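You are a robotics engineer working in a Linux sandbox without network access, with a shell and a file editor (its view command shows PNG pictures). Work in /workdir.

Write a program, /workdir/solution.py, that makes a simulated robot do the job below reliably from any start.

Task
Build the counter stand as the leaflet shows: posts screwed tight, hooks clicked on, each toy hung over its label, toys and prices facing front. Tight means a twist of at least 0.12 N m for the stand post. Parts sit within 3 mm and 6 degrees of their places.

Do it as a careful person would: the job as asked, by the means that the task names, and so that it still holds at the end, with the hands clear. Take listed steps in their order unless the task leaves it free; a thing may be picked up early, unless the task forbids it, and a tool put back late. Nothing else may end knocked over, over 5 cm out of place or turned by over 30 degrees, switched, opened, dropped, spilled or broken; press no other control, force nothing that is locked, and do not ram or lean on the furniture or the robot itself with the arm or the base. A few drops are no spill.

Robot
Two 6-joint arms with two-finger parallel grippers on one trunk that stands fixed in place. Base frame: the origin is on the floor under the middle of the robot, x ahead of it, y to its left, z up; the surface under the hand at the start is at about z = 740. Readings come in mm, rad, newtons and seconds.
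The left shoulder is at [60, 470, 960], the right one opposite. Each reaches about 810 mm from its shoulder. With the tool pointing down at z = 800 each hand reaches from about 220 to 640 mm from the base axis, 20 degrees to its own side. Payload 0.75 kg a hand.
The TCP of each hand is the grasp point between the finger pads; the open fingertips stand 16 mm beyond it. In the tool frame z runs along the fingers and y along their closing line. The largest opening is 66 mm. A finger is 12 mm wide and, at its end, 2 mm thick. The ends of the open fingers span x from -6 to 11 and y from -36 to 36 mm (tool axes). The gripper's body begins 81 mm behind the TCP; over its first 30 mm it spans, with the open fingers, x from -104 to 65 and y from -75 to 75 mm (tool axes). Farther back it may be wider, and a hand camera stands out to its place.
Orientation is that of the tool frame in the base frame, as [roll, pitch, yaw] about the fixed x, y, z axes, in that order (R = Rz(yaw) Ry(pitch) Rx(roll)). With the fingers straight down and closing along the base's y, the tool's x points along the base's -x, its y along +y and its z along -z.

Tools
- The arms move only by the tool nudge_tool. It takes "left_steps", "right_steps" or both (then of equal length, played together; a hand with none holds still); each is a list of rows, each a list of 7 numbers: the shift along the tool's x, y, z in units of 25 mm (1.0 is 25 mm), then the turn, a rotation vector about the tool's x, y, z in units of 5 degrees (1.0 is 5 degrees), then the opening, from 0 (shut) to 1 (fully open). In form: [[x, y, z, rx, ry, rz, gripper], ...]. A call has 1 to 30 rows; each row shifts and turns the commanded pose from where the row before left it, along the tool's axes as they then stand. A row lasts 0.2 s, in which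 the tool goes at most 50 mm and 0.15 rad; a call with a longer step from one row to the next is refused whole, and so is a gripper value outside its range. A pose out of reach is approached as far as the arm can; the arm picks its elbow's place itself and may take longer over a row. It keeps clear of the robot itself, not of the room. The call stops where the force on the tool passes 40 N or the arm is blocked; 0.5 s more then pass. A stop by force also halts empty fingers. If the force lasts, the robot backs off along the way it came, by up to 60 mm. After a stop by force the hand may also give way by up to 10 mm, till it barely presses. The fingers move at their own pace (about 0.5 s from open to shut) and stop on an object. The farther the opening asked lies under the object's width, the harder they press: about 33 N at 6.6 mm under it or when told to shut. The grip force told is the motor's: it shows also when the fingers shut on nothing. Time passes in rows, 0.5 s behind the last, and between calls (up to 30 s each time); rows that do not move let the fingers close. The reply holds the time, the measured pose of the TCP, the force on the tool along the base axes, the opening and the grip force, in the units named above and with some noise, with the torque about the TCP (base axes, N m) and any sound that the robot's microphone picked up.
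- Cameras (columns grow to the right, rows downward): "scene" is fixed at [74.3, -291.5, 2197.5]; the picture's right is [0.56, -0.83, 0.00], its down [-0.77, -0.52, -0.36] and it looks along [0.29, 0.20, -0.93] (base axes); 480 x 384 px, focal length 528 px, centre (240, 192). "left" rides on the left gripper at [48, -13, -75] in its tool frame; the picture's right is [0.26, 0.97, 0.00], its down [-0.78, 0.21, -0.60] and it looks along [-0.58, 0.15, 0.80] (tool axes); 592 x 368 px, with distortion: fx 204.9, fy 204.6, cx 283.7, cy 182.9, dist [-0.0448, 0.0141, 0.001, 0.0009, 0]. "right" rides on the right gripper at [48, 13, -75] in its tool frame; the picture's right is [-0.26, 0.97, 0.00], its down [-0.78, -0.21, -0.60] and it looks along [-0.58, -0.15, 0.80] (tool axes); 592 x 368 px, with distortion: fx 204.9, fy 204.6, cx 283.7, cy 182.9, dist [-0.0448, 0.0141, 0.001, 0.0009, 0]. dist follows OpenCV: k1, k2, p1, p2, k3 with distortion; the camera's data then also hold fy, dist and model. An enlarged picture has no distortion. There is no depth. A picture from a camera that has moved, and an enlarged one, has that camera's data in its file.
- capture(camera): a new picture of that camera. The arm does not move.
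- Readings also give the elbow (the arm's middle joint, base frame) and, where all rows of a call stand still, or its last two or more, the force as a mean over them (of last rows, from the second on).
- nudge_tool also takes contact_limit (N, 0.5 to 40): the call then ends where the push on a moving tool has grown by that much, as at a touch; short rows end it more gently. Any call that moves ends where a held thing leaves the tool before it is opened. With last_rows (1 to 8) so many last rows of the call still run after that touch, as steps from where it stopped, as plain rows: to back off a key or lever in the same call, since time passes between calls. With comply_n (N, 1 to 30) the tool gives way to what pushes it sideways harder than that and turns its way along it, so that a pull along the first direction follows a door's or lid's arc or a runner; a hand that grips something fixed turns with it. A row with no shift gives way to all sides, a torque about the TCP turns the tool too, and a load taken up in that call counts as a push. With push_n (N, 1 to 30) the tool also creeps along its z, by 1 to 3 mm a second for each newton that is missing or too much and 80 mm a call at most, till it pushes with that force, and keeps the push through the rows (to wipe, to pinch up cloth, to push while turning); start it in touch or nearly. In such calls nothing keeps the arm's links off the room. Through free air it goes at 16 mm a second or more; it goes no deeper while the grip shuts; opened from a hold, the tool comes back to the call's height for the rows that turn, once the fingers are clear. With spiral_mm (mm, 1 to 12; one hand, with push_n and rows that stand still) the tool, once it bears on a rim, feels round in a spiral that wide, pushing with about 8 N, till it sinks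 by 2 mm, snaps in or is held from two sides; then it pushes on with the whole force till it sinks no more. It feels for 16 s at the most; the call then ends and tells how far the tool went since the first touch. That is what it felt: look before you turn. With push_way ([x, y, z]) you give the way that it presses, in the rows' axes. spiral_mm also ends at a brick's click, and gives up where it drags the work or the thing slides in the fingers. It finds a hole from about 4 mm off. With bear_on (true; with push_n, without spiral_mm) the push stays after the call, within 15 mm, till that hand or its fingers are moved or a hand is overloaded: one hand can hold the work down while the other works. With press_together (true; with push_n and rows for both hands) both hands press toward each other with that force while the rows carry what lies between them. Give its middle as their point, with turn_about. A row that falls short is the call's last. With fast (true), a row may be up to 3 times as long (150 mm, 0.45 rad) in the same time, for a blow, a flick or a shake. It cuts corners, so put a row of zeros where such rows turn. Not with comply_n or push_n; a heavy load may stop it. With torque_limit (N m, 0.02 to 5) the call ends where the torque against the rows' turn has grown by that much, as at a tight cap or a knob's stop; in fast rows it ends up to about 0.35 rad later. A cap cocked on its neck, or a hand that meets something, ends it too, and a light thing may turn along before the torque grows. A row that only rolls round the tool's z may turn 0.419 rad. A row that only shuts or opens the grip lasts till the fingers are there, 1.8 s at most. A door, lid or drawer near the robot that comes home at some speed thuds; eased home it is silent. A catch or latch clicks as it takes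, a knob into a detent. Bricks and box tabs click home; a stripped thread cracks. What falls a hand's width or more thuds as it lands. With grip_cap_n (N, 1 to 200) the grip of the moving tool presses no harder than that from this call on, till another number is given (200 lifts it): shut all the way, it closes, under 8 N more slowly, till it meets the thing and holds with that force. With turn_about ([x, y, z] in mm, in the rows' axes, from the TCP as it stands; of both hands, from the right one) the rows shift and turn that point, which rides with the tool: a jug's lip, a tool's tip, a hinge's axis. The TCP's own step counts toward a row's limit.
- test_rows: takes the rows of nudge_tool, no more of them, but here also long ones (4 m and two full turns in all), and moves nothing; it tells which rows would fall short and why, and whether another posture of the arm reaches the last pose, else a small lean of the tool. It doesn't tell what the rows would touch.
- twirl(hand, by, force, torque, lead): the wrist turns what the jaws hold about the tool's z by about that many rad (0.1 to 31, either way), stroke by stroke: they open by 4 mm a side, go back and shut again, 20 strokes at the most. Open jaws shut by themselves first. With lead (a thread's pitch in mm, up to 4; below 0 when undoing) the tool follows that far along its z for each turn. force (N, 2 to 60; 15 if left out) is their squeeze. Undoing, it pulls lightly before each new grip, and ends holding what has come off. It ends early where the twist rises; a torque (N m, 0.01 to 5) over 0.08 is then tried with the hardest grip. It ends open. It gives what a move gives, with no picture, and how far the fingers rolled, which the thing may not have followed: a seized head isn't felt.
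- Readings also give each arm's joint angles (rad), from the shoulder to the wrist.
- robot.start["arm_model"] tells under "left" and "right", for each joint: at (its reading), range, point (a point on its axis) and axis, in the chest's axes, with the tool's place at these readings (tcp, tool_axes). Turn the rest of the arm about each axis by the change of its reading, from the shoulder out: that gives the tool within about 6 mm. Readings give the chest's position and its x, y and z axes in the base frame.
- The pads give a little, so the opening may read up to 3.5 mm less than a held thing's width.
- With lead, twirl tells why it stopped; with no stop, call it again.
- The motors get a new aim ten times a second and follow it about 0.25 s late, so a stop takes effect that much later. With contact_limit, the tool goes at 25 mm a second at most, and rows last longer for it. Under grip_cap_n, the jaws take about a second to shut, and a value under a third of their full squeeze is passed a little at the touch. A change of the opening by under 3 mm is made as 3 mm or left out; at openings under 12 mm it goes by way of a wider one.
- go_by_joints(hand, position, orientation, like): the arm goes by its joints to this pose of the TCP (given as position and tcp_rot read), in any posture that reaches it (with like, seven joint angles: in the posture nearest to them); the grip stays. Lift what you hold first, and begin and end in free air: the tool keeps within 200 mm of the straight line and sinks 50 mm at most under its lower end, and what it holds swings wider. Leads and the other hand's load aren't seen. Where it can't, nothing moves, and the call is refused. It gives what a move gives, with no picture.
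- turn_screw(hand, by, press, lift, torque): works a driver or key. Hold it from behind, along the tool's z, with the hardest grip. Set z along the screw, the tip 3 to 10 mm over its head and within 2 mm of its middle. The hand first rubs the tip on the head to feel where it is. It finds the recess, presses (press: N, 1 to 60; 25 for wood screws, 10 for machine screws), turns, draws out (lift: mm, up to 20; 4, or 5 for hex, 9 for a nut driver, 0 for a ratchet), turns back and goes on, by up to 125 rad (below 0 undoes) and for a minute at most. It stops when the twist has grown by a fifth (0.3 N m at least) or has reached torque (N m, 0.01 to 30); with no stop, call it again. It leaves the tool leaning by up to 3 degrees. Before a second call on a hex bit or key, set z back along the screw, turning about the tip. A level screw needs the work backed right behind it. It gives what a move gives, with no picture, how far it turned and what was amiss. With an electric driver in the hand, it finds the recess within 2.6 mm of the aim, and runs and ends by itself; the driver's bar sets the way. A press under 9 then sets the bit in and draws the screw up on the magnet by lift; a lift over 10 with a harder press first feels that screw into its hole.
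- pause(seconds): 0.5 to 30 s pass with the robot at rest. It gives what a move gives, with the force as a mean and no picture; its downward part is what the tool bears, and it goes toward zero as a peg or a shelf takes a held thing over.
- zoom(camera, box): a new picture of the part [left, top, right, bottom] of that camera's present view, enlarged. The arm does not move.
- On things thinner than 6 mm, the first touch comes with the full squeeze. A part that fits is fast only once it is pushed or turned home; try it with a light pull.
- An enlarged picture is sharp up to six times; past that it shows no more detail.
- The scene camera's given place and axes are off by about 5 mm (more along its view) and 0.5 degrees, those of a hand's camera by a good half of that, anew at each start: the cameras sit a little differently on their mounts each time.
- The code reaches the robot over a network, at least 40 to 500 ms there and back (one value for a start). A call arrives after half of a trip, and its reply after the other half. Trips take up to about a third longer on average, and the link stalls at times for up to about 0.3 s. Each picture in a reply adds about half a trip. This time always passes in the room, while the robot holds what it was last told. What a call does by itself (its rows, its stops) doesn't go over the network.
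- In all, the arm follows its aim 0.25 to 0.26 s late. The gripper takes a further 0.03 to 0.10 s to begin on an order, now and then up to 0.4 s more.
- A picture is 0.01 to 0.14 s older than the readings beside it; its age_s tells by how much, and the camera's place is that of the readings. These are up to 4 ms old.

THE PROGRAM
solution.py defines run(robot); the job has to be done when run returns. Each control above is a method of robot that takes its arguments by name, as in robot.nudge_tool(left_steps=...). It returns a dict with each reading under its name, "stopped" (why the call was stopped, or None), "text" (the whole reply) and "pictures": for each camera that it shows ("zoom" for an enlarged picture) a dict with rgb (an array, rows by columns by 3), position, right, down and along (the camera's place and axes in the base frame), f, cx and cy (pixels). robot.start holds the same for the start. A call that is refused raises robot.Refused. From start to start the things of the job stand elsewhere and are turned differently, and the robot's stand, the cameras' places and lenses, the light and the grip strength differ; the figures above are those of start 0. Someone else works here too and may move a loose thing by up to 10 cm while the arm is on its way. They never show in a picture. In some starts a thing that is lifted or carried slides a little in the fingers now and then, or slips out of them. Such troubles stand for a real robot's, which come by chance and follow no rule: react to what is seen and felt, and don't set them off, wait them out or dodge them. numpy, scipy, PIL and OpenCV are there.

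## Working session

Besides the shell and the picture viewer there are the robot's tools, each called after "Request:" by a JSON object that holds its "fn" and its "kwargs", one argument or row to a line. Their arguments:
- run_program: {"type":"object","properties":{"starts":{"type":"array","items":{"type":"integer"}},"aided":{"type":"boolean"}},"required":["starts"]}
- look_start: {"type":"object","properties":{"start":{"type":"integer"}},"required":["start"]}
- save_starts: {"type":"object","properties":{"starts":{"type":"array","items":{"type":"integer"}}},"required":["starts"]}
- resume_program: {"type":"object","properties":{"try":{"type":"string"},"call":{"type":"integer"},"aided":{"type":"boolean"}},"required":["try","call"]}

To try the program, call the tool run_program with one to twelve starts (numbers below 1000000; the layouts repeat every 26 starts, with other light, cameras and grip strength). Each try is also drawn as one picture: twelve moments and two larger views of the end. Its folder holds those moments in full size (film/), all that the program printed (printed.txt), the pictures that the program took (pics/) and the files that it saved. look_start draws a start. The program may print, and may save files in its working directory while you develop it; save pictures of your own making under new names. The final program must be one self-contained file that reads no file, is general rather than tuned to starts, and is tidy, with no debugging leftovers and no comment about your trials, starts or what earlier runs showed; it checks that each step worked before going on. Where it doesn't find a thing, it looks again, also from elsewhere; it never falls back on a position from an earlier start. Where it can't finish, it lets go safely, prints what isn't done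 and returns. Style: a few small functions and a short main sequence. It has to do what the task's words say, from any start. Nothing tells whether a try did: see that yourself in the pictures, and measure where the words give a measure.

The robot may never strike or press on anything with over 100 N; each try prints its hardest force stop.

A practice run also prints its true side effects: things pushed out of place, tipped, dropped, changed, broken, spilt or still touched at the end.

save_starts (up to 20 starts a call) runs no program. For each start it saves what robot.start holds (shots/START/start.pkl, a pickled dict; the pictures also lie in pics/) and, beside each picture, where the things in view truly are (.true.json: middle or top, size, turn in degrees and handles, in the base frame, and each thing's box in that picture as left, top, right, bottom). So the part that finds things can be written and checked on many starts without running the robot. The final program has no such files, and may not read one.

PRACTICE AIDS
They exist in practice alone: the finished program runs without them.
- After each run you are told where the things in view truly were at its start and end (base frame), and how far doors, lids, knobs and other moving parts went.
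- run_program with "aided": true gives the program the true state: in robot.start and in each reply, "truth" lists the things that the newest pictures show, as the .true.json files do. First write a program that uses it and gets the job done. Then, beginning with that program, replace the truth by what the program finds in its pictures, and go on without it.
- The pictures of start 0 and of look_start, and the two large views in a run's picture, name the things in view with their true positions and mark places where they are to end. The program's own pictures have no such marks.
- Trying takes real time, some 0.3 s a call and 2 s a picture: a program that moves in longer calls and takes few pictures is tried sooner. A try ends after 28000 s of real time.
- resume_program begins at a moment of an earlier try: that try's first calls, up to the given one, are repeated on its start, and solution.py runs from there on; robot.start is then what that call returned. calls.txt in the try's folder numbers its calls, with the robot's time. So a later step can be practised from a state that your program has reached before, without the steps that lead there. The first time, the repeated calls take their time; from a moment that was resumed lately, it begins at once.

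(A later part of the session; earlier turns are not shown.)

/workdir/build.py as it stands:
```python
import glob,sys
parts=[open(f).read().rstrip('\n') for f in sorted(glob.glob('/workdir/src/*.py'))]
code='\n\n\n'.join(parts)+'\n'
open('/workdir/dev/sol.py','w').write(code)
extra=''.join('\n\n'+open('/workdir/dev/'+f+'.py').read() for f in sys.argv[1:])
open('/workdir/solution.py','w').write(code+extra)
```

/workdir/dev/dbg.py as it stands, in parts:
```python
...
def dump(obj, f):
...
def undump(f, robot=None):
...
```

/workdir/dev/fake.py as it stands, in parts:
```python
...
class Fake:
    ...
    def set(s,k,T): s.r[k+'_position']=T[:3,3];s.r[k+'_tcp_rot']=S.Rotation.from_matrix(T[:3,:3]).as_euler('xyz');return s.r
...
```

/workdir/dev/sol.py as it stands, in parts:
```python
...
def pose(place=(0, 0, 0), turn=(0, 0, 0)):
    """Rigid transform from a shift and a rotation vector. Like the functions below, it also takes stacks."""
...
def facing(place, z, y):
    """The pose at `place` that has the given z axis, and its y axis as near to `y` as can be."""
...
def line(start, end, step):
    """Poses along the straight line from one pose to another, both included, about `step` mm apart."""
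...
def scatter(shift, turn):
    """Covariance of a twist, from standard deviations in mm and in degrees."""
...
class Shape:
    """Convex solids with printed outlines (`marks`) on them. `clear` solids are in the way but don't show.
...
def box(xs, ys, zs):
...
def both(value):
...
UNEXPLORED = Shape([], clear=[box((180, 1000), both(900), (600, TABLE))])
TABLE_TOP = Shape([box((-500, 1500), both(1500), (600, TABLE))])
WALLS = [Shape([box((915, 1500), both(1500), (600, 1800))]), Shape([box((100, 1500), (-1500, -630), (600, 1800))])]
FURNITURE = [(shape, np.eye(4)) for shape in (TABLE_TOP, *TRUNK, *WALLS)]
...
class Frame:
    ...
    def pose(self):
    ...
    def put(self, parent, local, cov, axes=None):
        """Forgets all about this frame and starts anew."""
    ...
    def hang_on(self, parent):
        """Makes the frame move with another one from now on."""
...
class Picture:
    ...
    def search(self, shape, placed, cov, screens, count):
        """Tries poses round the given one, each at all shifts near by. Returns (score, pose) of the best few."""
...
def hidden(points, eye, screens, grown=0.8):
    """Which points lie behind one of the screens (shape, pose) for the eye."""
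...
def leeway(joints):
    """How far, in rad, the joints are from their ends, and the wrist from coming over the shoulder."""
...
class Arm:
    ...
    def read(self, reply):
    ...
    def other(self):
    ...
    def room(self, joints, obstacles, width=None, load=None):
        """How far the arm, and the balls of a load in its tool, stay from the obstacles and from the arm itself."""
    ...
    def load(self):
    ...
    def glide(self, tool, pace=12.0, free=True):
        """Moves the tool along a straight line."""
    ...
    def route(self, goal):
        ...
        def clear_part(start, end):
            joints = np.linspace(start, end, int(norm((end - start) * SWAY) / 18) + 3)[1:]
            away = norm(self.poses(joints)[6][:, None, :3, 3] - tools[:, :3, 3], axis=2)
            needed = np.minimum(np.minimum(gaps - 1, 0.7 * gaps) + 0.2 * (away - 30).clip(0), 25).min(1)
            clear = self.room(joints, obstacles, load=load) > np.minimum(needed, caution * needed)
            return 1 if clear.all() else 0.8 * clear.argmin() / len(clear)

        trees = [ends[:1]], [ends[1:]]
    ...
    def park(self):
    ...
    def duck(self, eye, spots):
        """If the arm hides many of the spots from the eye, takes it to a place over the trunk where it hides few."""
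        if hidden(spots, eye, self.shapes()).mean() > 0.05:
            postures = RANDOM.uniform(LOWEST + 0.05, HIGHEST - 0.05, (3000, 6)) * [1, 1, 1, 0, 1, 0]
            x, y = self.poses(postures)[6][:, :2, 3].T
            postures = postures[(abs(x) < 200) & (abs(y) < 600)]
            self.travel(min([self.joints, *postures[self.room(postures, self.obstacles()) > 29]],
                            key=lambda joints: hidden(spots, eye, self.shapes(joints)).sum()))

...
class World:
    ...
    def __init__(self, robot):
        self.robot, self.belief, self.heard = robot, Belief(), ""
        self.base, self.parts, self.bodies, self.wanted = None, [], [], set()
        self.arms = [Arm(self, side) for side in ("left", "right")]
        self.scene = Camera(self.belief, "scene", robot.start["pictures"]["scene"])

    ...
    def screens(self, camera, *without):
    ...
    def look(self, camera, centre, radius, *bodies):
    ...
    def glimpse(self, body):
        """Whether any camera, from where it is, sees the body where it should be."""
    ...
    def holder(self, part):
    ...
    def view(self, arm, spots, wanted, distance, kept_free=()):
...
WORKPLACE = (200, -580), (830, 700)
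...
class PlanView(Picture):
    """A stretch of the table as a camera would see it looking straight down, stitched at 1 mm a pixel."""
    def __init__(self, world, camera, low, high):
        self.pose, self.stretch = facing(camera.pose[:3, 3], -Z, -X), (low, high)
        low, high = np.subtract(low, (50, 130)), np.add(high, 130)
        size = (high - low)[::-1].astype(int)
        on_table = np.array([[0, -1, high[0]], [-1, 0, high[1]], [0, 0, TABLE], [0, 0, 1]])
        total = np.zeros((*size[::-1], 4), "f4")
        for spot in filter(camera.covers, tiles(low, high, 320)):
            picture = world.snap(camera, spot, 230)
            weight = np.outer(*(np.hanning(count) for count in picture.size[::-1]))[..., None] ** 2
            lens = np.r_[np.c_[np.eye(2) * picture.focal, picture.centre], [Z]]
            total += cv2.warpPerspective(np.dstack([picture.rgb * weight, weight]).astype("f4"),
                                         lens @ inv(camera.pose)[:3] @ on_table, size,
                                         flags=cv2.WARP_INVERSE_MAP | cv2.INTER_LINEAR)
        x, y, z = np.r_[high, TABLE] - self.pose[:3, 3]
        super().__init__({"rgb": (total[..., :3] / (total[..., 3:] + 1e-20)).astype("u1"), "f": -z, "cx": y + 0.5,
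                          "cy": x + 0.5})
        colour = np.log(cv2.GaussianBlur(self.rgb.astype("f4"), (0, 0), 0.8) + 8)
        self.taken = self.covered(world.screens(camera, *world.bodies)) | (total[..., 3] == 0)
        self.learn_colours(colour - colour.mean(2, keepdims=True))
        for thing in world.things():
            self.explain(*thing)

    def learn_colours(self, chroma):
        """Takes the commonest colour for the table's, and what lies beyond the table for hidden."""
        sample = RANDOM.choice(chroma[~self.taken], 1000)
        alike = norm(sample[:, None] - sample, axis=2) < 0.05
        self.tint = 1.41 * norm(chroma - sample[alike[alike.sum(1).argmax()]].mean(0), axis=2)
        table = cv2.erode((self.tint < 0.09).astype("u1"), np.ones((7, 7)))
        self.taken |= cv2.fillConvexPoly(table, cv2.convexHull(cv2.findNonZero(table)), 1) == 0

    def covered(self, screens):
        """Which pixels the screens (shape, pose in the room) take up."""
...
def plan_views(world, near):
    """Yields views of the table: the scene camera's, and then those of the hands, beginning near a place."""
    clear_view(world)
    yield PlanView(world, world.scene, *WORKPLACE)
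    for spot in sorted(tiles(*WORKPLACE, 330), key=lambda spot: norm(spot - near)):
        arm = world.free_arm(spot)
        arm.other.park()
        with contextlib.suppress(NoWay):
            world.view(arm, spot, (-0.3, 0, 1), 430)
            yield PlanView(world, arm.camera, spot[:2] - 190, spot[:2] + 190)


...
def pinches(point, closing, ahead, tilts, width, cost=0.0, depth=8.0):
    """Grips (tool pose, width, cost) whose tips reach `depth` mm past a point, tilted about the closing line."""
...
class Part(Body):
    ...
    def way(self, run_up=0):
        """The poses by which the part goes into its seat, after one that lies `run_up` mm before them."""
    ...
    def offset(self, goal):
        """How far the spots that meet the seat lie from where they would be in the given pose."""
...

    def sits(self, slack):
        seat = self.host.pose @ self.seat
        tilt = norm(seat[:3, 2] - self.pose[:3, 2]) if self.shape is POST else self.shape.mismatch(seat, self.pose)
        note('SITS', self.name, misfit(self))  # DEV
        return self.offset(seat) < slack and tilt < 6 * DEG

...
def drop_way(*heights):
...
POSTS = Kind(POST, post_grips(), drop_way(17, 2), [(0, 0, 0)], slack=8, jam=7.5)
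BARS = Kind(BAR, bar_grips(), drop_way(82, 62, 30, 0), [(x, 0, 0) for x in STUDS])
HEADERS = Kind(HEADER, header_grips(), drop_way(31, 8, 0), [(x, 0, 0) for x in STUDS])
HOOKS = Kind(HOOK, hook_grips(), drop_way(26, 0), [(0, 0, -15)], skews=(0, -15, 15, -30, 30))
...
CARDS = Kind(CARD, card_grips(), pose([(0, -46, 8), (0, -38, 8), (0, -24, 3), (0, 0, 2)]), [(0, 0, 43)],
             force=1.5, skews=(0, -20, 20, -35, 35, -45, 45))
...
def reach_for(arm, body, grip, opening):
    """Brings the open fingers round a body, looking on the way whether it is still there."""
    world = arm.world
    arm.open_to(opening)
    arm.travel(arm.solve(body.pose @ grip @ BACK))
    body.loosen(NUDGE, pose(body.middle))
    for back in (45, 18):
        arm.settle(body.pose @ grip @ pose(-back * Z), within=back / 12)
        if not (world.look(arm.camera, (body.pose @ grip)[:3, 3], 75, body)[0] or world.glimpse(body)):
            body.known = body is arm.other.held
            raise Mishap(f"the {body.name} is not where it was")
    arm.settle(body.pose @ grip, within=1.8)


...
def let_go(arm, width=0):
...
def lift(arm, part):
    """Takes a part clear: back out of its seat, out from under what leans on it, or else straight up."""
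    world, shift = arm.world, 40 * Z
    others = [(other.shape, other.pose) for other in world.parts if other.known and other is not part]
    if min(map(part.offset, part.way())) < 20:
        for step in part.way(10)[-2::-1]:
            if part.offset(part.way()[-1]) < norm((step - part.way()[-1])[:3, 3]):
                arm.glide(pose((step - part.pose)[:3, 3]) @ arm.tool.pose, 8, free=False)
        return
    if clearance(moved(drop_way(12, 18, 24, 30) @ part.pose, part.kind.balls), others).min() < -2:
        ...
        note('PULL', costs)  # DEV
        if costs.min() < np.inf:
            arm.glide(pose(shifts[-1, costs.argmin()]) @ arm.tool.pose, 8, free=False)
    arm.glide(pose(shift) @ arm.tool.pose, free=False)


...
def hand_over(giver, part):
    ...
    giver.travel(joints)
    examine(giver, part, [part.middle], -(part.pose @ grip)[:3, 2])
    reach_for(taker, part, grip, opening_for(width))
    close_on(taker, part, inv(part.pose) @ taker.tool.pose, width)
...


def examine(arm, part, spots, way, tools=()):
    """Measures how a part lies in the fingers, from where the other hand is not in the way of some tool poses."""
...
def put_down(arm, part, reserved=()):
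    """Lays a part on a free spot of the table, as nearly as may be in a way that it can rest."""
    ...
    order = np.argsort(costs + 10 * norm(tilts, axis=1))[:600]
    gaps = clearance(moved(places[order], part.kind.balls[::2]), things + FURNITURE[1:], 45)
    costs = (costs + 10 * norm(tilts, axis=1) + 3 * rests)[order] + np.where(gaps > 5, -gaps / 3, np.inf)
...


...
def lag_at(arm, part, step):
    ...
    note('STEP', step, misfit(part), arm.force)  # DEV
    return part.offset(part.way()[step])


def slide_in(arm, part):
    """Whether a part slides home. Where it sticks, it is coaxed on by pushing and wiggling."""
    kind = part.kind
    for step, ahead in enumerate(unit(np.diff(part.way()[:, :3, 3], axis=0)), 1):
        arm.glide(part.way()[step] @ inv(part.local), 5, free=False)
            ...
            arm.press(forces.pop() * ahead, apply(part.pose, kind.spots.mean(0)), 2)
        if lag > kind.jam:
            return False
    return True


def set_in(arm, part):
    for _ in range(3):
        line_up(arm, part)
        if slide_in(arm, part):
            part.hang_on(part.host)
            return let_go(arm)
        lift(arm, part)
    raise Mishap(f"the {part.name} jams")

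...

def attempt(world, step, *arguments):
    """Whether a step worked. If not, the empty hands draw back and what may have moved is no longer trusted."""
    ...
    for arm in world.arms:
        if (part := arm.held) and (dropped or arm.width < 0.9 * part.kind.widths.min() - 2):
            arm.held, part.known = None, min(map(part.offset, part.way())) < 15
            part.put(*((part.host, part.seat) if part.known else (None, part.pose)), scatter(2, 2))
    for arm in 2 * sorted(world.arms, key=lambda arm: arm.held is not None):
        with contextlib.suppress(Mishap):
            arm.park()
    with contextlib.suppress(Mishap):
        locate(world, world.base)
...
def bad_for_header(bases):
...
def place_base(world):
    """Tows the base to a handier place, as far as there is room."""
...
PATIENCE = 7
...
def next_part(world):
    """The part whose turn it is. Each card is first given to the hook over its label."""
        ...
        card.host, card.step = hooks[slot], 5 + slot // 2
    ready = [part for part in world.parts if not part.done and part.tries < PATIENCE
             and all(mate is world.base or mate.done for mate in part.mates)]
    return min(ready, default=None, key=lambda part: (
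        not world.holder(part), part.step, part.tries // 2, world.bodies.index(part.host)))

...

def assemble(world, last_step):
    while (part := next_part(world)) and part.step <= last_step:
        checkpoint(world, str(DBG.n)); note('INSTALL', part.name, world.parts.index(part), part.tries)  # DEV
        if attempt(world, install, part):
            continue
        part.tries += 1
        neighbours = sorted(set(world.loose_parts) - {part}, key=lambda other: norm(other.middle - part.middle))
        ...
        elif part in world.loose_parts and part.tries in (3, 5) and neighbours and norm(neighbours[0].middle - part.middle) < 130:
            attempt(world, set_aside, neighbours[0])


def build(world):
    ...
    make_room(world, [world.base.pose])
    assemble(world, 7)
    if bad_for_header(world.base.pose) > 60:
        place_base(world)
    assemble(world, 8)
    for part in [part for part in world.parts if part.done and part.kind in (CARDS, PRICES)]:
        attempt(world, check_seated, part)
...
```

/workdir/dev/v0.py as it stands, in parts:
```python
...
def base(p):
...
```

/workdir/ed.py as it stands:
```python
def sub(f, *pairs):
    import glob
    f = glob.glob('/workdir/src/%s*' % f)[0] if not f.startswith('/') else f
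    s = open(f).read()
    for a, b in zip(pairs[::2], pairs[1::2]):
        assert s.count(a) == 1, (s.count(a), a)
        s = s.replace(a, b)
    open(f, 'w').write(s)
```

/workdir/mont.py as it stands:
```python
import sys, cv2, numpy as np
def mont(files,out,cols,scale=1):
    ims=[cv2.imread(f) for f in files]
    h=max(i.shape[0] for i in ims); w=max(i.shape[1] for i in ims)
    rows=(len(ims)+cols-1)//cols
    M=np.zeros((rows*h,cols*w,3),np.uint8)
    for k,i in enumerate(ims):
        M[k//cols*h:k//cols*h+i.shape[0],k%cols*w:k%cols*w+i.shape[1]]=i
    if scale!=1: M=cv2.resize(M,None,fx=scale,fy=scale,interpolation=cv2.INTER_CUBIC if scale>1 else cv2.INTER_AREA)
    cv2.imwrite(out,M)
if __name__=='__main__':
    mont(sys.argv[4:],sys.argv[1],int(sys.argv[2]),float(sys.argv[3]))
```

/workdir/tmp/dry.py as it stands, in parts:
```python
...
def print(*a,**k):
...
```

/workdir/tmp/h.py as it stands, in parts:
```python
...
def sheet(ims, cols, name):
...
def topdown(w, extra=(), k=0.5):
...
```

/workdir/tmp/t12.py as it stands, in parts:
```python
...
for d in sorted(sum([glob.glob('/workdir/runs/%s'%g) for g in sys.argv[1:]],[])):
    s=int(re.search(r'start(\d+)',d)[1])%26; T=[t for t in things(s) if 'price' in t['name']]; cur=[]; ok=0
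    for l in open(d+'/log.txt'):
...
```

View /workdir/tmp/m.png

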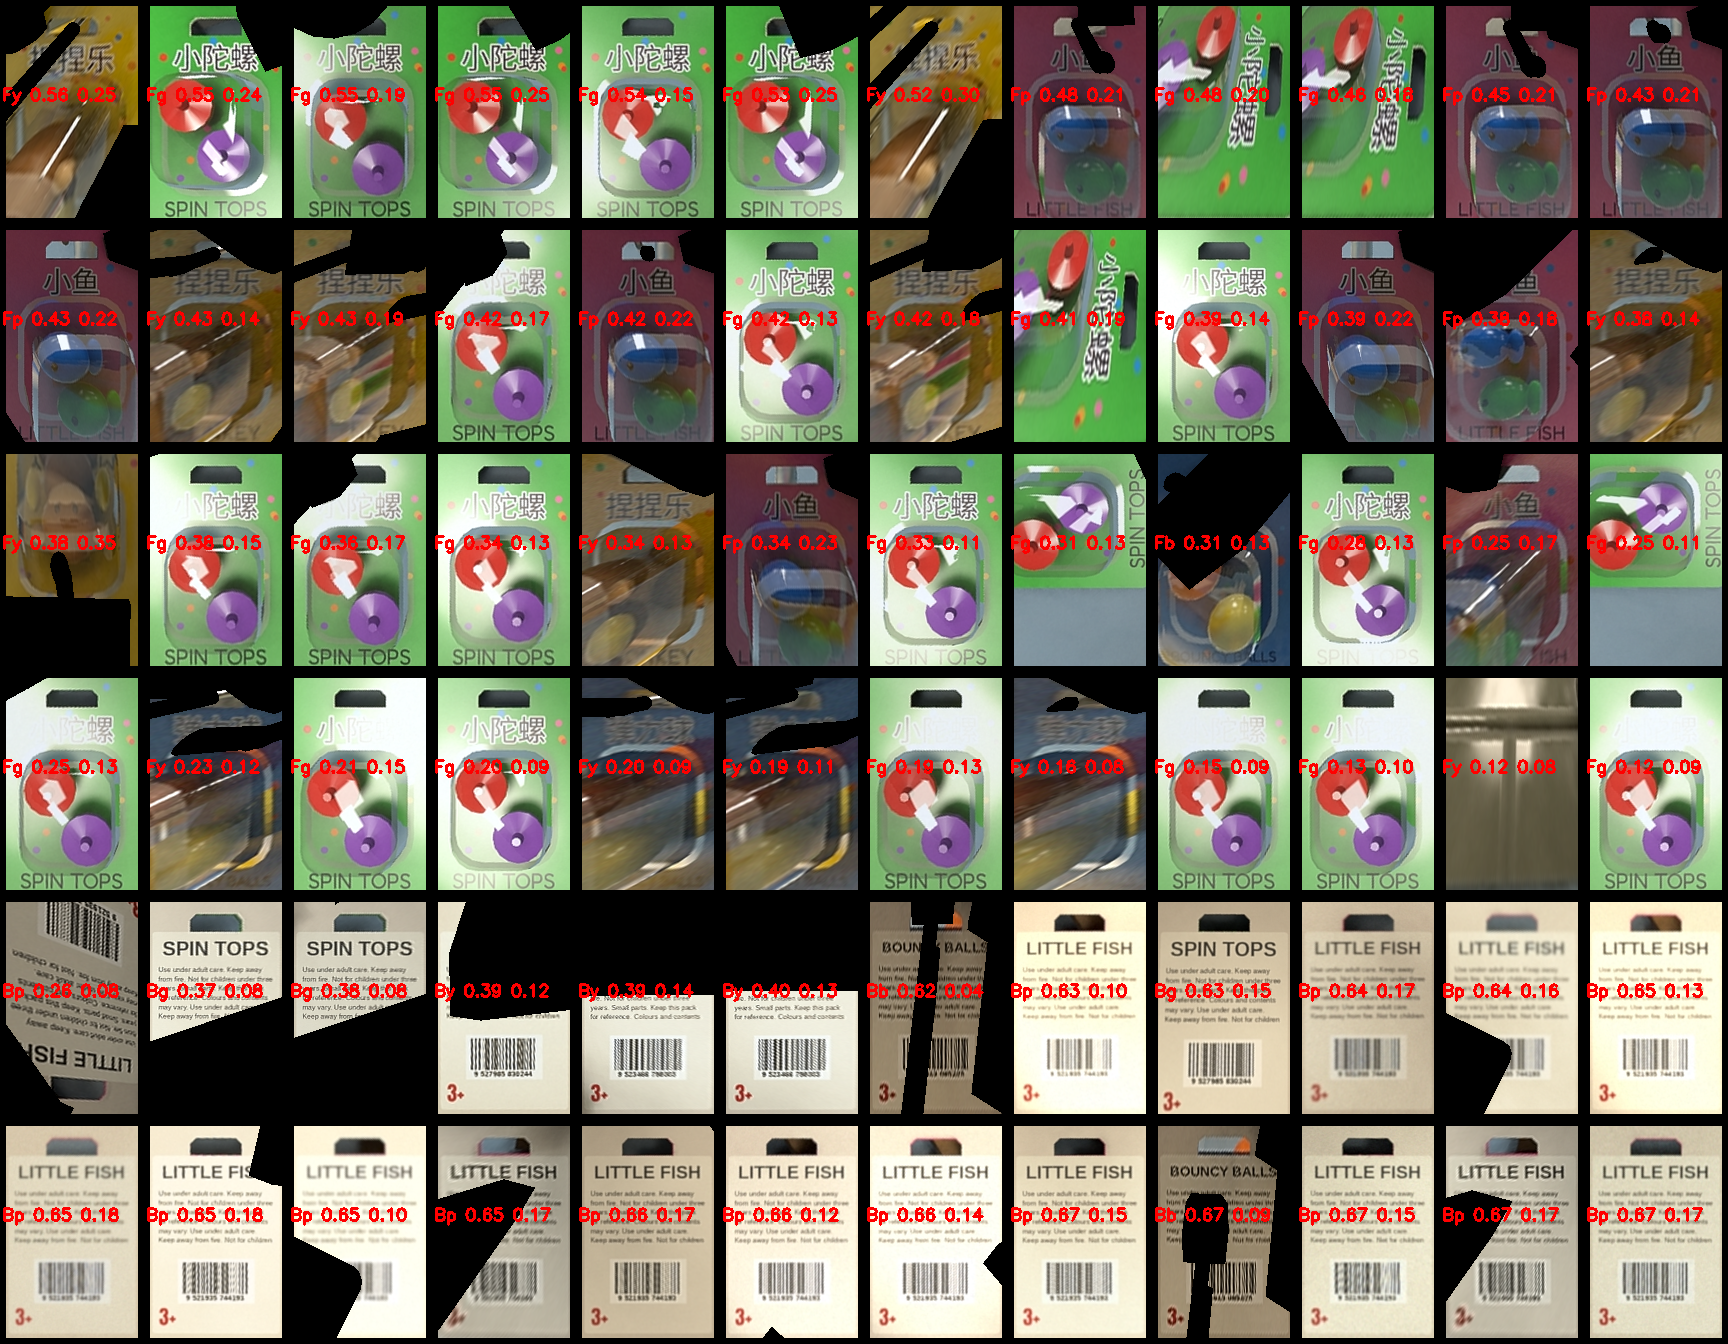

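```bash
cd /workdir && ./lg 039_start53 '.' 200 688 716; ./lg 039_start53 'move|MISHAP|TEXT|TOW|ASIDE' 200 790 820
```

```text
688 fit s_base ok 0.98 sur 0.2 inno [0 0 -0.1 -0.1 0 0] at [571.9 22.3 752.5]
688 ASIDE toy card [585.49 268.78 752.17]
688 PICK toy card 0 3 0 74 2.6 38 [22.5 0 55.5] [0 0 -1.]
691 move l 2 9.1s tcp [496.6 234.6 788.4] miss [-1.3 -0.3 -3.9] dq [1 5.7 3.6 13.8 -8 -9.4] F [-1.1 0.4 -0.9] w 24.5
692 move l 2 1.6s tcp [497.1 235.5 789.1] miss [-0.8 0.5 -3.1] dq [1.3 4.8 0.9 1.7 -5.2 -4] F [0.2 0.1 -1] w 24.5
693 PRINT toy card 0 [0.68 0.64 0.82 0.49]
693 fit l_toy_card ok 0.77 sur 0.2 inno [0 -0.2 0.4 0.1 0 -0.1] at [585.1 268.7 752.1]
694 move l 4 2.2s tcp [518.8 238.1 775.3] miss [-0.7 0.4 -1.3] dq [1.8 -0.5 1.9 -0.8 -7.7 0.9] F [-1.4 1.9 0.8] w 24.5
695 PRINT toy card 0 [0.72 0.71 0.79 0.61]
695 fit l_toy_card ok 0.79 sur 0.2 inno [0 -0.2 0.1 0.1 0 -0.1] at [585.1 268.7 752]
696 move l 3 2.2s tcp [534 237.8 766.5] miss [-0.1 -1.7 0.1] dq [-0.9 -0.8 0 6.4 -4.8 -4.2] F [1.4 -1.6 -1.1] w 24.5
697 move l 5 1.9s tcp [549.6 240.5 789.9] miss [-1.6 0.5 -1.6] dq [-0.2 0.1 7 9.2 -1.3 -10.6] F [-1.2 -0.6 -0.7] w 24.5
698 GRIP toy card 1.6 2.5 32.8
698 PULL [inf inf 3.82 -64.44 -25.57 7.35 6.34 -30.68 -67.69 40.3 57.01 60.42 inf inf inf inf]
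699 move l 9 3.4s tcp [480.3 239.5 809.9] miss [1.9 -0.9 3.2] dq [2.5 -5.7 -2.3 4.5 -1.9 -3.6] F [0.5 0.5 0.3] w 0.5
700 move l 6 2.2s tcp [481.1 238.7 849.3] miss [0.8 -0.7 -0.5] dq [-0.1 4.4 -1.4 11.1 2.2 -14.3] F [0.5 0.3 -0.5] w 0.5
702 move l 3 10.1s tcp [314.7 640.7 856.8] miss [6.5 0.1 1.3] dq [-10.5 12.9 -28.5 -9 19.3 -1.1] F [-1.6 -2.2 -0.3] w 0.4
703 move l 7 3.2s tcp [312 641.9 806.9] miss [3.8 1.3 1.3] dq [-4.3 6.7 -20 -3 14.6 -2.9] F [0 0 0.1] w 0.4
704 TEXT ['heard: thud']
705 move l 6 2.1s tcp [339.2 677.5 827.7] miss [4.6 1.1 2.3] dq [-5.9 6.1 -24.2 -4.2 14.9 -0.4] F [-1 -0.9 -1.1] w 14.4
706 fit s_toy_card FAIL 0.03 sur 0.1 inno [-1.5 -0.1 0.1 0.3 0 0] at [304.7 592.9 771.7]
707 fit l_toy_card ok 0.91 sur 9.2 inno [-16.5 -3.3 4.7 0.6 14.3 4] at [322 592.1 769.1]
708 fit s_toy_card FAIL 0.01 sur 0.8 inno [3.2 -0.2 -0.4 0 0.3 0.1] at [322 592.1 769.1]
709 fit l_toy_card FAIL 0.34 sur 8.0 inno [0.3 5.3 -8.2 -0.3 0 -0.9] at [322 592.1 769.1]
710 fit r_toy_card FAIL 0.05 sur 0.1 inno [-0.9 0.4 0.8 -0.1 0.1 -0.2] at [322 592.1 769.1]
711 move l 2 6.8s tcp [41.8 254.3 1121.4] miss [1.8 4.4 1.4] dq [9.3 -19 9.2 -3.1 1.1 15.1] F [0.3 0 0.8] w 14.4
792 MISHAP the toy card is nowhere to be seen [65.9, 66.1]
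794 move r 2 14.2s tcp [41.3 -250.1 1120.3] miss [1.3 -0.1 0.3] dq [-5.9 -6.3 3.8 0.1 -6.3 -7.5] F [1.1 -1.4 -0.5] w 66.1
795 TOW [23, 25] -3.1 [570.13 21.48] -78
797 move r 3 5.6s tcp [632.9 -164.4 842] miss [-0.2 -0.5 -0.1] dq [-1.6 -1.6 5.2 8.4 -2.8 -12.1] F [1.1 0 -1.1] w 37.1
799 move r 4 2.3s tcp [646.9 -152.6 835.3] miss [5.9 -3.9 13.9] dq [-11.4 -16.7 -7.8 7.9 8.4 -12.4] F [-10.1 -6.2 4.5] w 37.1
800 move r 3 1.8s tcp [647.7 -151.5 836] miss [6.7 -2.8 14.6] dq [-9 -17 -8.2 6.3 0.6 -7.3] F [-9.1 -6.9 6.5] w 37.1
801 move r 3 1.8s tcp [647.4 -150.9 836.1] miss [6.4 -2.2 14.7] dq [-8.7 -15.9 -10.3 8.4 3.7 0.7] F [-5.1 -3.9 6.5] w 37.1
802 move r 3 1.7s tcp [648.2 -151 836] miss [7.2 -2.3 14.6] dq [-7.9 -15.8 -10 4.6 -2.2 2.6] F [-3 -2.9 5.3] w 37.1
803 move r 3 1.8s tcp [647.8 -150.2 836.2] miss [6.8 -1.5 14.8] dq [-8.9 -14.9 -9.7 17.7 0.1 -6.9] F [-1.2 -1.7 7.8] w 37.1
803 MISHAP the right hand is held up [65.9, 37.1]
804 move r 3 6.2s tcp [41.2 -250.3 1116.1] miss [1.2 -0.2 -3.8] dq [5.2 8 7 -11.9 3.7 7.5] F [0.9 -0.1 -0.4] w 37.1
805 TOW [23, 25] -3.1 [570.11 21.49] -78
806 move r 3 6.0s tcp [630.9 -162 835.3] miss [-2.1 1.9 -6.8] dq [2.8 14.1 -6.6 0.8 7 -4.4] F [-0.2 0.7 -0.4] w 37.1
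807 move r 2 1.6s tcp [632 -162.4 836.6] miss [-1 1.5 -5.5] dq [3.1 10 -1.3 1.6 -3.9 -3] F [3.5 1.8 -0.8] w 37.1
808 move r 2 1.6s tcp [630.2 -163 838.2] miss [-2.8 0.9 -3.9] dq [3.5 1 9.7 0.5 -4.2 -3.5] F [2.6 1 -1.3] w 37.1
809 move r 2 1.6s tcp [632.3 -163.5 841.8] miss [-0.7 0.4 -0.3] dq [0.7 -0.3 1 0.3 1.4 -2.8] F [-0.5 0.5 -0.8] w 37.1
811 move r 4 2.1s tcp [646.4 -154.8 833.3] miss [5.5 -6 11.9] dq [-12.3 -17.8 -1.9 -1.2 5.8 -4] F [-9.4 -7.2 5.3] w 37.1
812 move r 3 1.8s tcp [646.9 -154.4 833.3] miss [6 -5.6 12] dq [-11.6 -16.6 -4.3 -2.5 4.4 4.8] F [-12.3 -7.7 3.7] w 37.1
813 move r 3 1.8s tcp [647.7 -154.2 833.1] miss [6.7 -5.4 11.7] dq [-11.4 -17.8 2.8 7.2 -9.1 -9.7] F [-0.9 -4.4 5.1] w 37.1
814 move r 3 1.9s tcp [647.2 -154.5 833.3] miss [6.3 -5.7 11.9] dq [-11 -16.7 -4.1 -6 1.8 7.9] F [-3 -5.6 4.3] w 37.1
815 move r 3 1.8s tcp [647 -153.9 832.7] miss [6.1 -5.1 11.4] dq [-12.5 -15.5 -1 11.5 -0.3 -9.5] F [-8.9 -7.4 9.3] w 37.1
815 MISHAP the right hand is held up [65.9, 37.1]
816 move r 3 6.2s tcp [39.1 -250.3 1118.1] miss [-0.9 -0.2 -1.9] dq [9 4 3.4 -5.6 1.4 11.7] F [-0.5 -1.5 -0.7] w 37.1
817 ASIDE bar [621.51 57.04 787.44]
817 MISHAP no hand gets at the bar [65.9, 37.1]
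818 TOW [18, 18] inf [570.39 21.94] -78
818 MISHAP no hand gets at the base [65.9, 37.1]
819 TOW [18, 18] inf [570.39 21.92] -78
819 MISHAP no hand gets at the base [65.9, 37.1]
```

```bash
cd /workdir && python mont.py tmp/m.png 3 1 $(ls runs/039_start53/fits/*.jpg | grep -E "/0?(706|707|708|709|710).*card")  $(ls runs/039_start53/fits/*.jpg | grep -E "/06(7|8)..*bar" | tail -4); ./lg 039_start53 'CAND|CONF|fit' 200 661 683
```

```text
661 fit s_base ok 0.98 sur 0.2 inno [0 0 -0.1 -0.1 0 0] at [570.6 22.4 752.5]
676 CAND bar 0.55 [0.46 0.41 0.14 0.29 0.3 0.13] [651 61 774.]
679 fit l_bar ok 0.74 sur 27.4 inno [4 28.5 11.2 -8 -5.4 0.6] at [624.5 58.4 787.4]
681 fit l_bar FAIL 0.30 sur 9.0 inno [2.2 0.4 -10.4 -0.3 4.8 0.2] at [624.5 58.4 787.4]
683 fit l_bar ok 0.61 sur 6.7 inno [-0.5 3.1 -0.5 0.3 0.2 -0.1] at [623.2 57.9 787.1]
683 CONFIRM bar True [623.17 57.86 787.11]
```

View /workdir/tmp/m.png

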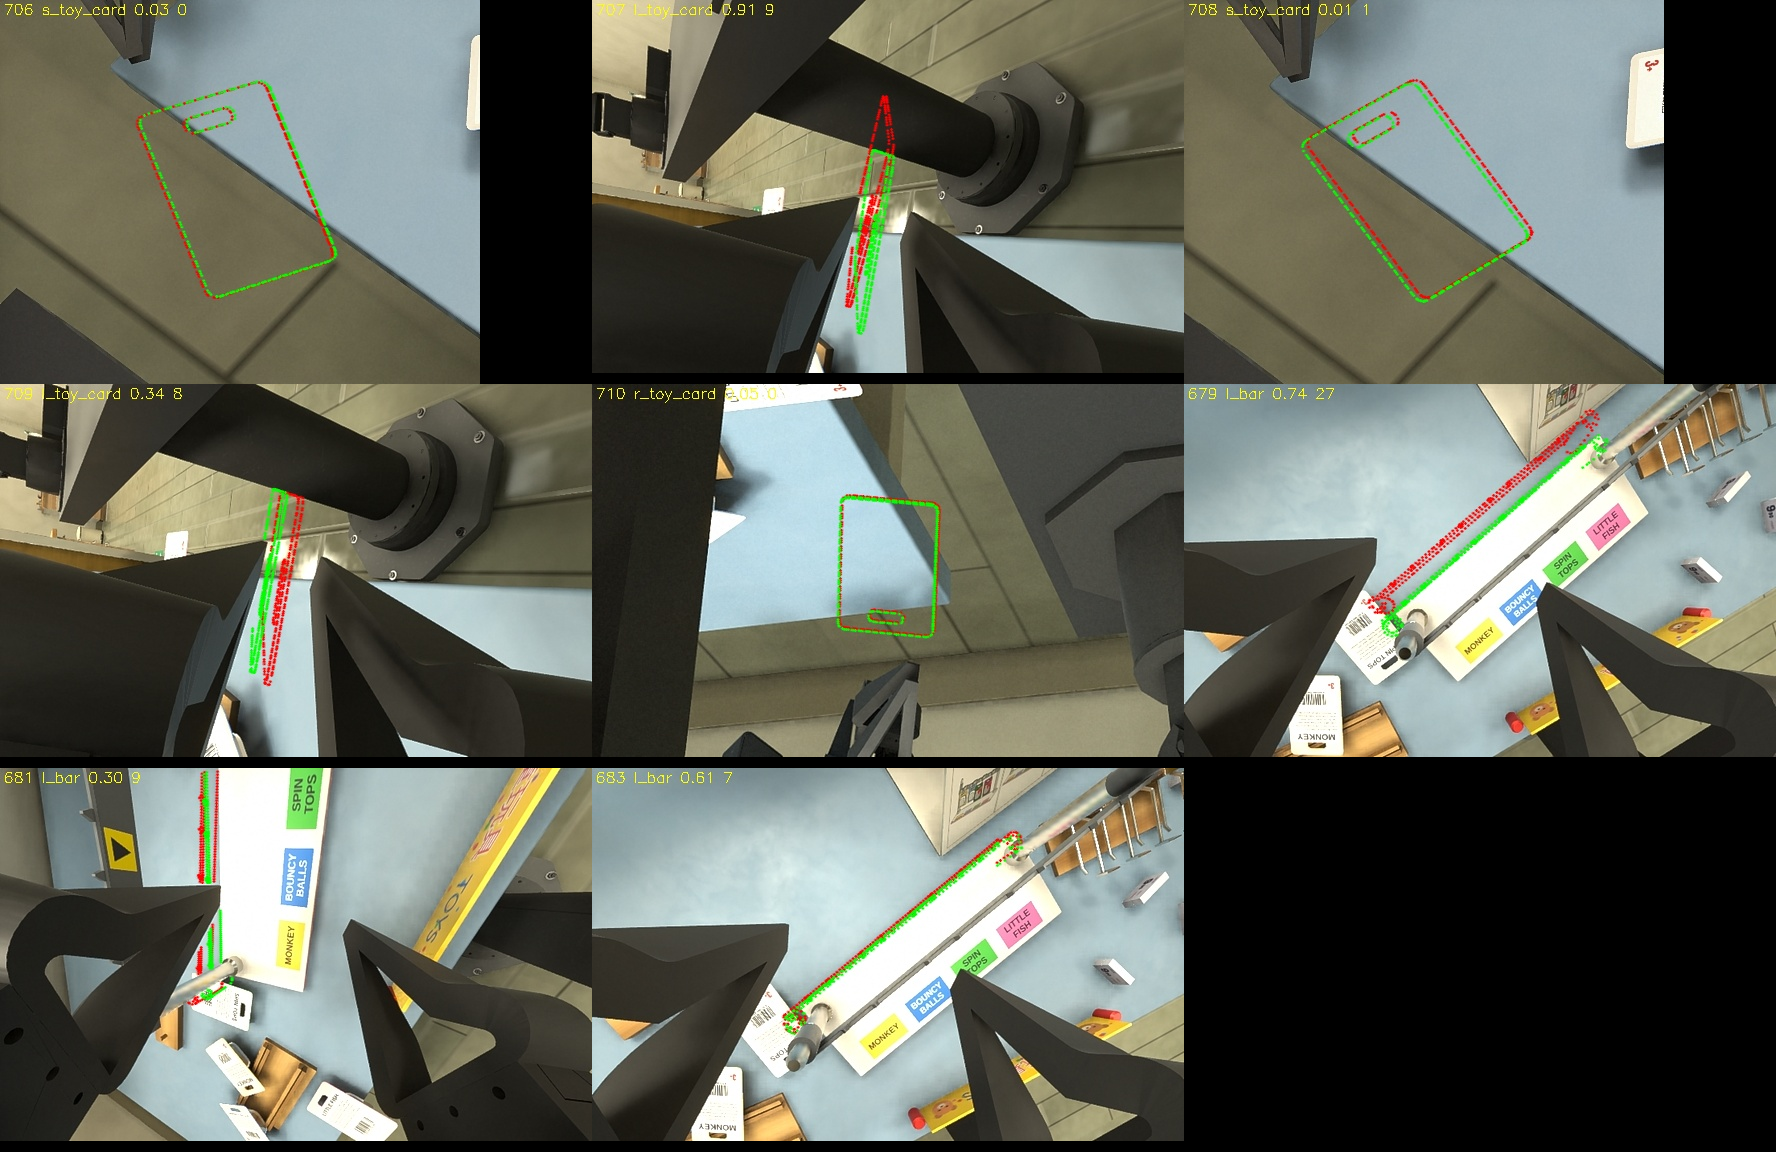

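```bash
cd /workdir && python - <<'E'
from ed import sub
sub('20','''TABLE_TOP =''','''BRINK = Shape([], clear=[box(both(2000), (-30, 2000), (600, 1000))])
TABLE_TOP =''')
sub('65','''        self.learn_colours(colour - colour.mean(2, keepdims=True))
''','''        outline = high - self.learn_colours(colour - colour.mean(2, keepdims=True))[:, 0, ::-1]
        self.brinks = [(BRINK, facing((-a * c, -b * c, 0), Z, (a, b, 0))) for a, b, c in ConvexHull(outline).equations]
''','''        """Takes the commonest colour for the table's, and what lies beyond the table for hidden."""''',
'''        """Takes the commonest colour for the table's. Returns the table's outline, beyond which nothing counts."""''',
'''        self.taken |= cv2.fillConvexPoly(table, cv2.convexHull(cv2.findNonZero(table)), 1) == 0
''','''        outline = cv2.convexHull(cv2.findNonZero(table))
        self.taken |= cv2.fillConvexPoly(table, outline, 1) == 0
        return outline
''','''    yield PlanView(world, world.scene, *WORKPLACE)
''','''    view = PlanView(world, world.scene, *WORKPLACE)
    world.brinks = view.brinks
    yield view
''')
sub('60','''self.base, self.parts, self.bodies, self.wanted = None, [], [], set()''','''self.base, self.parts, self.bodies, self.brinks, self.wanted = None, [], [], [], set()''')
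sub('50','''postures = postures[(abs(x) < 200) & (abs(y) < 600)]''','''postures = postures[(abs(x) < 200) & (abs(y) < 600) & (leeway(postures) > 0.04)]''',
'''            clear = self.room(joints, obstacles, load=load) > np.minimum(needed, caution * needed)
''','''            clear = self.room(joints, obstacles, load=load) > np.minimum(needed, caution * needed)
            clear &= leeway(joints) > min(leeway(ends).min(), 0) - 0.05
''')
sub('70','''    def sits(self, slack):''','''    def lag(self, step):
        """How far the part is from that stretch of its way which begins at a step."""
        return min(map(self.offset, line(*self.way()[[step, -1]], 2)))

    def take_as_seated(self):
        self.put(self.host, self.seat, scatter(1.5, 80 / self.shape.radius))

    def sits(self, slack):''','''drop_way(82, 62, 30, 0)''','''drop_way(82, 52, 25, 0)''','''drop_way(31, 8, 0)''','''drop_way(31, 5, 0)''')
sub('80','''    world, shift = arm.world, 40 * Z
    others = [(other.shape, other.pose) for other in world.parts if other.known and other is not part]
    if min(map(part.offset, part.way())) < 20:
        for step in part.way(10)[-2::-1]:
            if part.offset(part.way()[-1]) < norm((step - part.way()[-1])[:3, 3]):''','''    world = arm.world
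    others = [(other.shape, other.pose) for other in world.parts if other.known and other is not part]
    if part.lag(0) < 20:
        for step in part.way(10)[-2::-1]:
            if part.lag(-1) < norm((step - part.way()[-1])[:3, 3]):''','''    arm.glide(pose(shift) @ arm.tool.pose, free=False)''','''    arm.glide(pose(40 * Z) @ arm.tool.pose, free=False)''',
'''    examine(giver, part, [part.middle], -(part.pose @ grip)[:3, 2])
''','''    _, closing, ahead, place = (part.pose @ grip)[:3].T
    examine(giver, part, [part.middle], closing * np.sign(closing @ (taker.tool.pose[:3, 3] - place)) - ahead)
''',
'''        if not (world.look(arm.camera, (body.pose @ grip)[:3, 3], 75, body)[0] or world.glimpse(body)):
            body.known = body is arm.other.held
''','''        seen = world.look(arm.camera, (body.pose @ grip)[:3, 3], 75, body)[0] or world.glimpse(body)
        if not seen and body is not arm.other.held:
            body.known = False
''',
'''things + FURNITURE[1:], 45)''','''things + FURNITURE[1:] + world.brinks, 45)''',
'''    return part.offset(part.way()[step])''','''    return part.lag(step)''',
'''    """Whether a part slides home. Where it sticks, it is coaxed on by pushing and wiggling."""''',
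'''    """Slides a part home. Where it sticks, it is coaxed on by pushing and wiggling."""''',
'''        if lag > kind.jam:
            return False
    return True
''','''        if lag > kind.jam:
            return


def leave_in_seat(arm, part):
    """Lets go of a part that is in far enough to drop home, and else takes it back out. Returns whether it was in."""
    if part.lag(-1 if part.kind is CARDS else 1) > part.kind.jam:
        lift(arm, part)
        return False
    part.take_as_seated()
    let_go(arm)
    return True
''','''        if slide_in(arm, part):
            part.hang_on(part.host)
            return let_go(arm)
        lift(arm, part)
''','''        slide_in(arm, part)
        if leave_in_seat(arm, part):
            return
''','''def attempt(world, step, *arguments):''','''def recover(arm, dropped):
    """After a mishap, frees a hand from the stand, and notes it if the part that it held is gone."""
    if part := arm.held:
        at_seat = part.lag(0) < 15
        if dropped or arm.width < 0.9 * part.kind.widths.min() - 2:
            part.hang_on(None)
            arm.held, part.known = None, at_seat
            if at_seat:
                part.take_as_seated()
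        elif at_seat:
            leave_in_seat(arm, part)


def attempt(world, step, *arguments):''','''        if (part := arm.held) and (dropped or arm.width < 0.9 * part.kind.widths.min() - 2):
            arm.held, part.known = None, min(map(part.offset, part.way())) < 15
            part.put(*((part.host, part.seat) if part.known else (None, part.pose)), scatter(2, 2))
''','''        with contextlib.suppress(Mishap):
            recover(arm, dropped)
''')
sub('90','''    ready = [part for part in world.parts if not part.done and part.tries < PATIENCE
             and all(mate is world.base or mate.done for mate in part.mates)]
    return min(ready, default=None, key=lambda part: (
''','''    return min((part for part in world.parts if not part.done), default=None, key=lambda part: (
''','''def assemble(world, last_step):
    while (part := next_part(world)) and part.step <= last_step:
''','''def assemble(world, last_step):
    """Whether all parts up to a step of the leaflet could be put on."""
    while (part := next_part(world)) and part.step <= last_step:
        if part.tries == PATIENCE:
            return False
''','''            attempt(world, set_aside, neighbours[0])
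''','''            attempt(world, set_aside, neighbours[0])
    return True
''','''    assemble(world, 7)
    if bad_for_header(world.base.pose) > 60:
        place_base(world)
    assemble(world, 8)
''','''    if assemble(world, 7) and bad_for_header(world.base.pose) > 60:
        place_base(world)
    assemble(world, 8)
''')
E
grep -n "holder(part), part.step" src/90*; cat dry; cat dev/fake.py
```

```text
39:        not world.holder(part), part.step, part.tries // 2, world.bodies.index(part.host)))
#!/bin/bash
cd /workdir; export OMP_NUM_THREADS=1 OPENBLAS_NUM_THREADS=1; rm -f tmp/route_*.pkl
printf '%s\n' "$@" | xargs -P2 -I{} sh -c 'python tmp/dry.py {} > tmp/d_{}.txt 2>&1'
for s in "$@"; do if grep -q Traceback tmp/d_$s.txt; then echo $s; tail -4 tmp/d_$s.txt; break; fi; cat tmp/d_$s.txt; done | sed -E 's/^ +[0-9]+ MISHAP(.*) \[[-0-9.np(), float]*\]$/  M\1/' | uniq -c | sed -E 's/^ +1 //' | cut -c1-${W:-250}
import pickle,numpy as np,sys,os
sys.path.insert(0,'/workdir')
import solution as S
class Fake:
    Refused=KeyError
    def __init__(s,n):
        s.start=pickle.load(open(f'/workdir/shots/{n}/start.pkl','rb'));s.r=dict(s.start)
    def T(s,k): return S.pose(s.r[k+'_position'],S.Rotation.from_euler('xyz',s.r[k+'_tcp_rot']).as_rotvec())
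    def set(s,k,T): s.r[k+'_position']=T[:3,3];s.r[k+'_tcp_rot']=S.Rotation.from_matrix(T[:3,:3]).as_euler('xyz');return s.r
    def nudge_tool(s,**a):
        for k in('left','right'):
            T=s.T(k)
            for r in a.get(k+'_steps',[]):
                r=np.array(r);assert S.norm(r[:3])<=2 and S.norm(r[3:6])*5*S.DEG<=.15,r
                T=T@S.pose(r[:3]*25,r[3:6]*5*S.DEG);s.r[k+'_width']=r[6]*66
            s.set(k,T)
        return s.r
    def go_by_joints(s,hand,position,orientation,like): s.r[hand+'_position']=position;s.r[hand+'_tcp_rot']=orientation;return s.r
    def zoom(s,camera,box):
        p=dict(s.start['pictures'][camera])
        if camera!='scene':
            T=s.T(camera)@[a for a in S.DBG.world.arms if a.side==camera][0].camera.told
            p.update(right=T[:3,0],down=T[:3,1],along=T[:3,2],position=T[:3,3])
        return dict(text='',pictures=dict(zoom=p))
if __name__=='__main__':
    os.makedirs('/workdir/tmp/fake',exist_ok=True);os.chdir('/workdir/tmp/fake');S.run(Fake(5))
```

```bash
cd /workdir && python - <<'E'
from ed import sub
sub('70','''    for x in (-50, 0, 50):
        yield from pinches((x, 0, 30), Z, Y, (-35, 0, 35), 60, 4, 6)
''','')
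sub('90','''        if world.holder(part) and part.tries in (4, PATIENCE):
            attempt(world, lambda world: put_down(world.holder(part), part))
''','''        if part.tries == 4:
            attempt(world, withdraw)
''','''def assemble(''','''def withdraw(world):
    """Empties the hands and takes them away from the table."""
    for arm in world.arms:
        if arm.held:
            put_down(arm, arm.held)
        arm.park()


def assemble(''','''    for arm in world.arms:
        attempt(world, lambda _: arm.park())
''','''    any(attempt(world, withdraw) for _ in range(3))
''')
E
for s in 53 54 56 59 61 70 72 76; do cp runs/039_start$s/state_seen.pkl tmp/seen/$((s%26)).pkl; done; cat tmp/dry.py; ls tmp/seen
```

```text
# offline dry run with perfect execution: dry.py STATEFILE...
exec(open('/workdir/tmp/h.py').read())
import time
V=os.environ.get('V','MISHAP')
import re
class D: n=0; hand=0; tow=0; log=[]
def note(*a):
    if a[0]=='HANDOVER': D.log.append('H')
    if a[0]=='TOW': D.log.append('T')
    if a[0]=='ASIDE': D.log.append(' A:'+a[1][:4])
    if a[0]=='SWING': D.log.append('s%d'%a[2])
    if a[0]=='INSTALL': D.log.append(' '+a[1][:2])
    if re.search(V,str(a[0])): print('   ',D.n,*a,flush=True)
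def checkpoint(*a): pass
def _follow(s,path,*a,**k):
    D.n+=1; s.joints=s.goal=np.array(path[-1])
    for link,bend in zip(s.links,bends(s.joints)): link.joint=bend
Arm.follow=_follow
def _grip(s,o):
    D.n+=1; s.opening=float(o); s.width=s.opening if o else sys._getframe(1).f_locals.get('width',0)*1.0
    s.moment=[0,0,.1]; s.squeeze=float(os.environ.get('SQ',22))
Arm.grip=_grip
def _look(s,c,ce,r,*b): D.n+=1; return [1]*len(b)
World.look=_look; World.glimpse=lambda s,b:_look(s,0,0,0,b); World.call=lambda *a,**k:None; World.snap=lambda *a:None; World.measure=lambda *a:1
def find(w,bodies):
    D.n+=25
    for b in bodies: b.known=True
    return True
Frame.loosen=lambda *a:None
def _press(s,*a): s.world.heard+='snap'
Arm.press=_press
_route=Arm.route
def _r(s,g):
    try: return _route(s,g)
    except NoWay:
        e=np.array([s.joints,g]); o=s.world.obstacles(s); nm={id(v):k for k,v in _named().items()}
        near=[[nm.get(id(x[0])) for x in o if s.room(q,[x],load=s.load())<20] for q in e]
        print('      ROUTE',s.side,[sys._getframe(k).f_code.co_name for k in (2,3,4)],s.held and s.held.name,s.room(e,o,load=s.load()),leeway(e),near,s.poses(e)[6][:,:3,3].round().tolist()); dump((s.world,s,g),'/workdir/tmp/route_%s_%d.pkl'%(f,D.n)); raise
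Arm.route=_r
_print=print
def print(*a,**k):
    if a[0]!='Mishap:': _print(*a,**k)
if __name__=='__main__':
  for f in sys.argv[1:]:
    w=restore(None,f if '/' in f else '/workdir/tmp/seen/%s.pkl'%f); D.n=0; D.log=[]; t=time.time()
    for p,st in zip(w.parts,[2,2,3,4,4,4,4,5,5,6,6,7,7,7,7,8]): p.turned=0; p.step=st; p.home=p.host.home@p.seat
    a=topdown(w); b0=w.base.pose
    build(w)
    print(f,b0[:2,3].round(),round(turn_of(b0)[2]/DEG),'->',w.base.pose[:2,3].round(),round(turn_of(w.base.pose)[2]/DEG),D.n,'calls %.0fs'%(time.time()-t),''.join(D.log),'NOT DONE',[p.name for p in w.parts if not p.done],flush=True)
    cv2.imwrite('/workdir/tmp/dry_%s.png'%f.split('/')[-1],np.hstack([a,topdown(w)]))
0.pkl
1.pkl
10.pkl
11.pkl
12.pkl
13.pkl
15.pkl
16.pkl
17.pkl
18.pkl
19.pkl
2.pkl
20.pkl
21.pkl
23.pkl
24.pkl
25.pkl
3.pkl
4.pkl
5.pkl
6.pkl
7.pkl
8.pkl
9.pkl
```

```bash
cd /workdir && python build.py dbg x e1 && cat > tmp/t16.py <<'E'
exec(open('/workdir/tmp/h.py').read())
import re
out={};ims=[]
for d in sorted(glob.glob('/workdir/runs/03[4-9]*'),reverse=True):
    L=int(re.search(r'start(\d+)',d)[1])%26
    fs=sorted(glob.glob(d+'/plan*.pkl'),key=lambda f:int(re.search(r'plan(\d+)',f)[1]))
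    if L in out or len(fs)<2: continue
    try: view,w=undump(fs[1])
    except Exception as e: continue
    if view.rgb.shape[1]<1000: continue
    colour = np.log(cv2.GaussianBlur(view.rgb.astype("f4"), (0, 0), 0.8) + 8)
    view.taken=view.covered(w.screens(w.scene,*w.bodies))|(view.rgb.max(2)==0)
    o=view.learn_colours(colour - colour.mean(2, keepdims=True))
    P=np.add(view.stretch[1],130)-o[:,0,::-1]; out[L]=ConvexHull(P).equations; print(L,P.min(0),P.max(0),len(P))
    im=view.rgb[...,::-1].copy(); cv2.polylines(im,[o],True,(0,0,255),5); cv2.putText(im,str(L),(20,90),0,3,(0,255,255),6); ims.append(cv2.resize(im,None,fx=.25,fy=.25,interpolation=cv2.INTER_AREA))
pickle.dump(out,open('/workdir/tmp/brinks.pkl','wb')); sheet(ims,5,'/workdir/tmp/m.png')
E
python tmp/t16.py | sort -n; python - <<'E'
s=open('/workdir/tmp/dry.py').read()
s=s.replace("    a=topdown(w); b0","    if not hasattr(w,'brinks'): w.brinks=[(BRINK, facing((-a * c, -b * c, 0), Z, (a, b, 0))) for a, b, c in pickle.load(open('/workdir/tmp/brinks.pkl','rb')).get(int(f),[])]\n    a=topdown(w); b0")
open('/workdir/tmp/dry.py','w').write(s)
E
```

```text
1 [ 319 -650] [960 748] 17
2 [ 263 -649] [960 750] 26
4 [ 151 -709] [960 830] 4
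7 [ 213 -644] [932 752] 30
9 [ 267 -653] [960 746] 23
13 [ 214 -697] [933 701] 21
14 [ 214 -651] [934 746] 29
15 [ 259 -593] [960 807] 21
16 [ 151 -709] [960 830] 8
18 [ 218 -709] [939 644] 18
19 [ 201 -698] [927 703] 32
20 [ 268 -653] [960 746] 20
21 [ 267 -709] [960 655] 17
23 [ 264 -648] [960 748] 16
24 [ 217 -596] [939 802] 24
```

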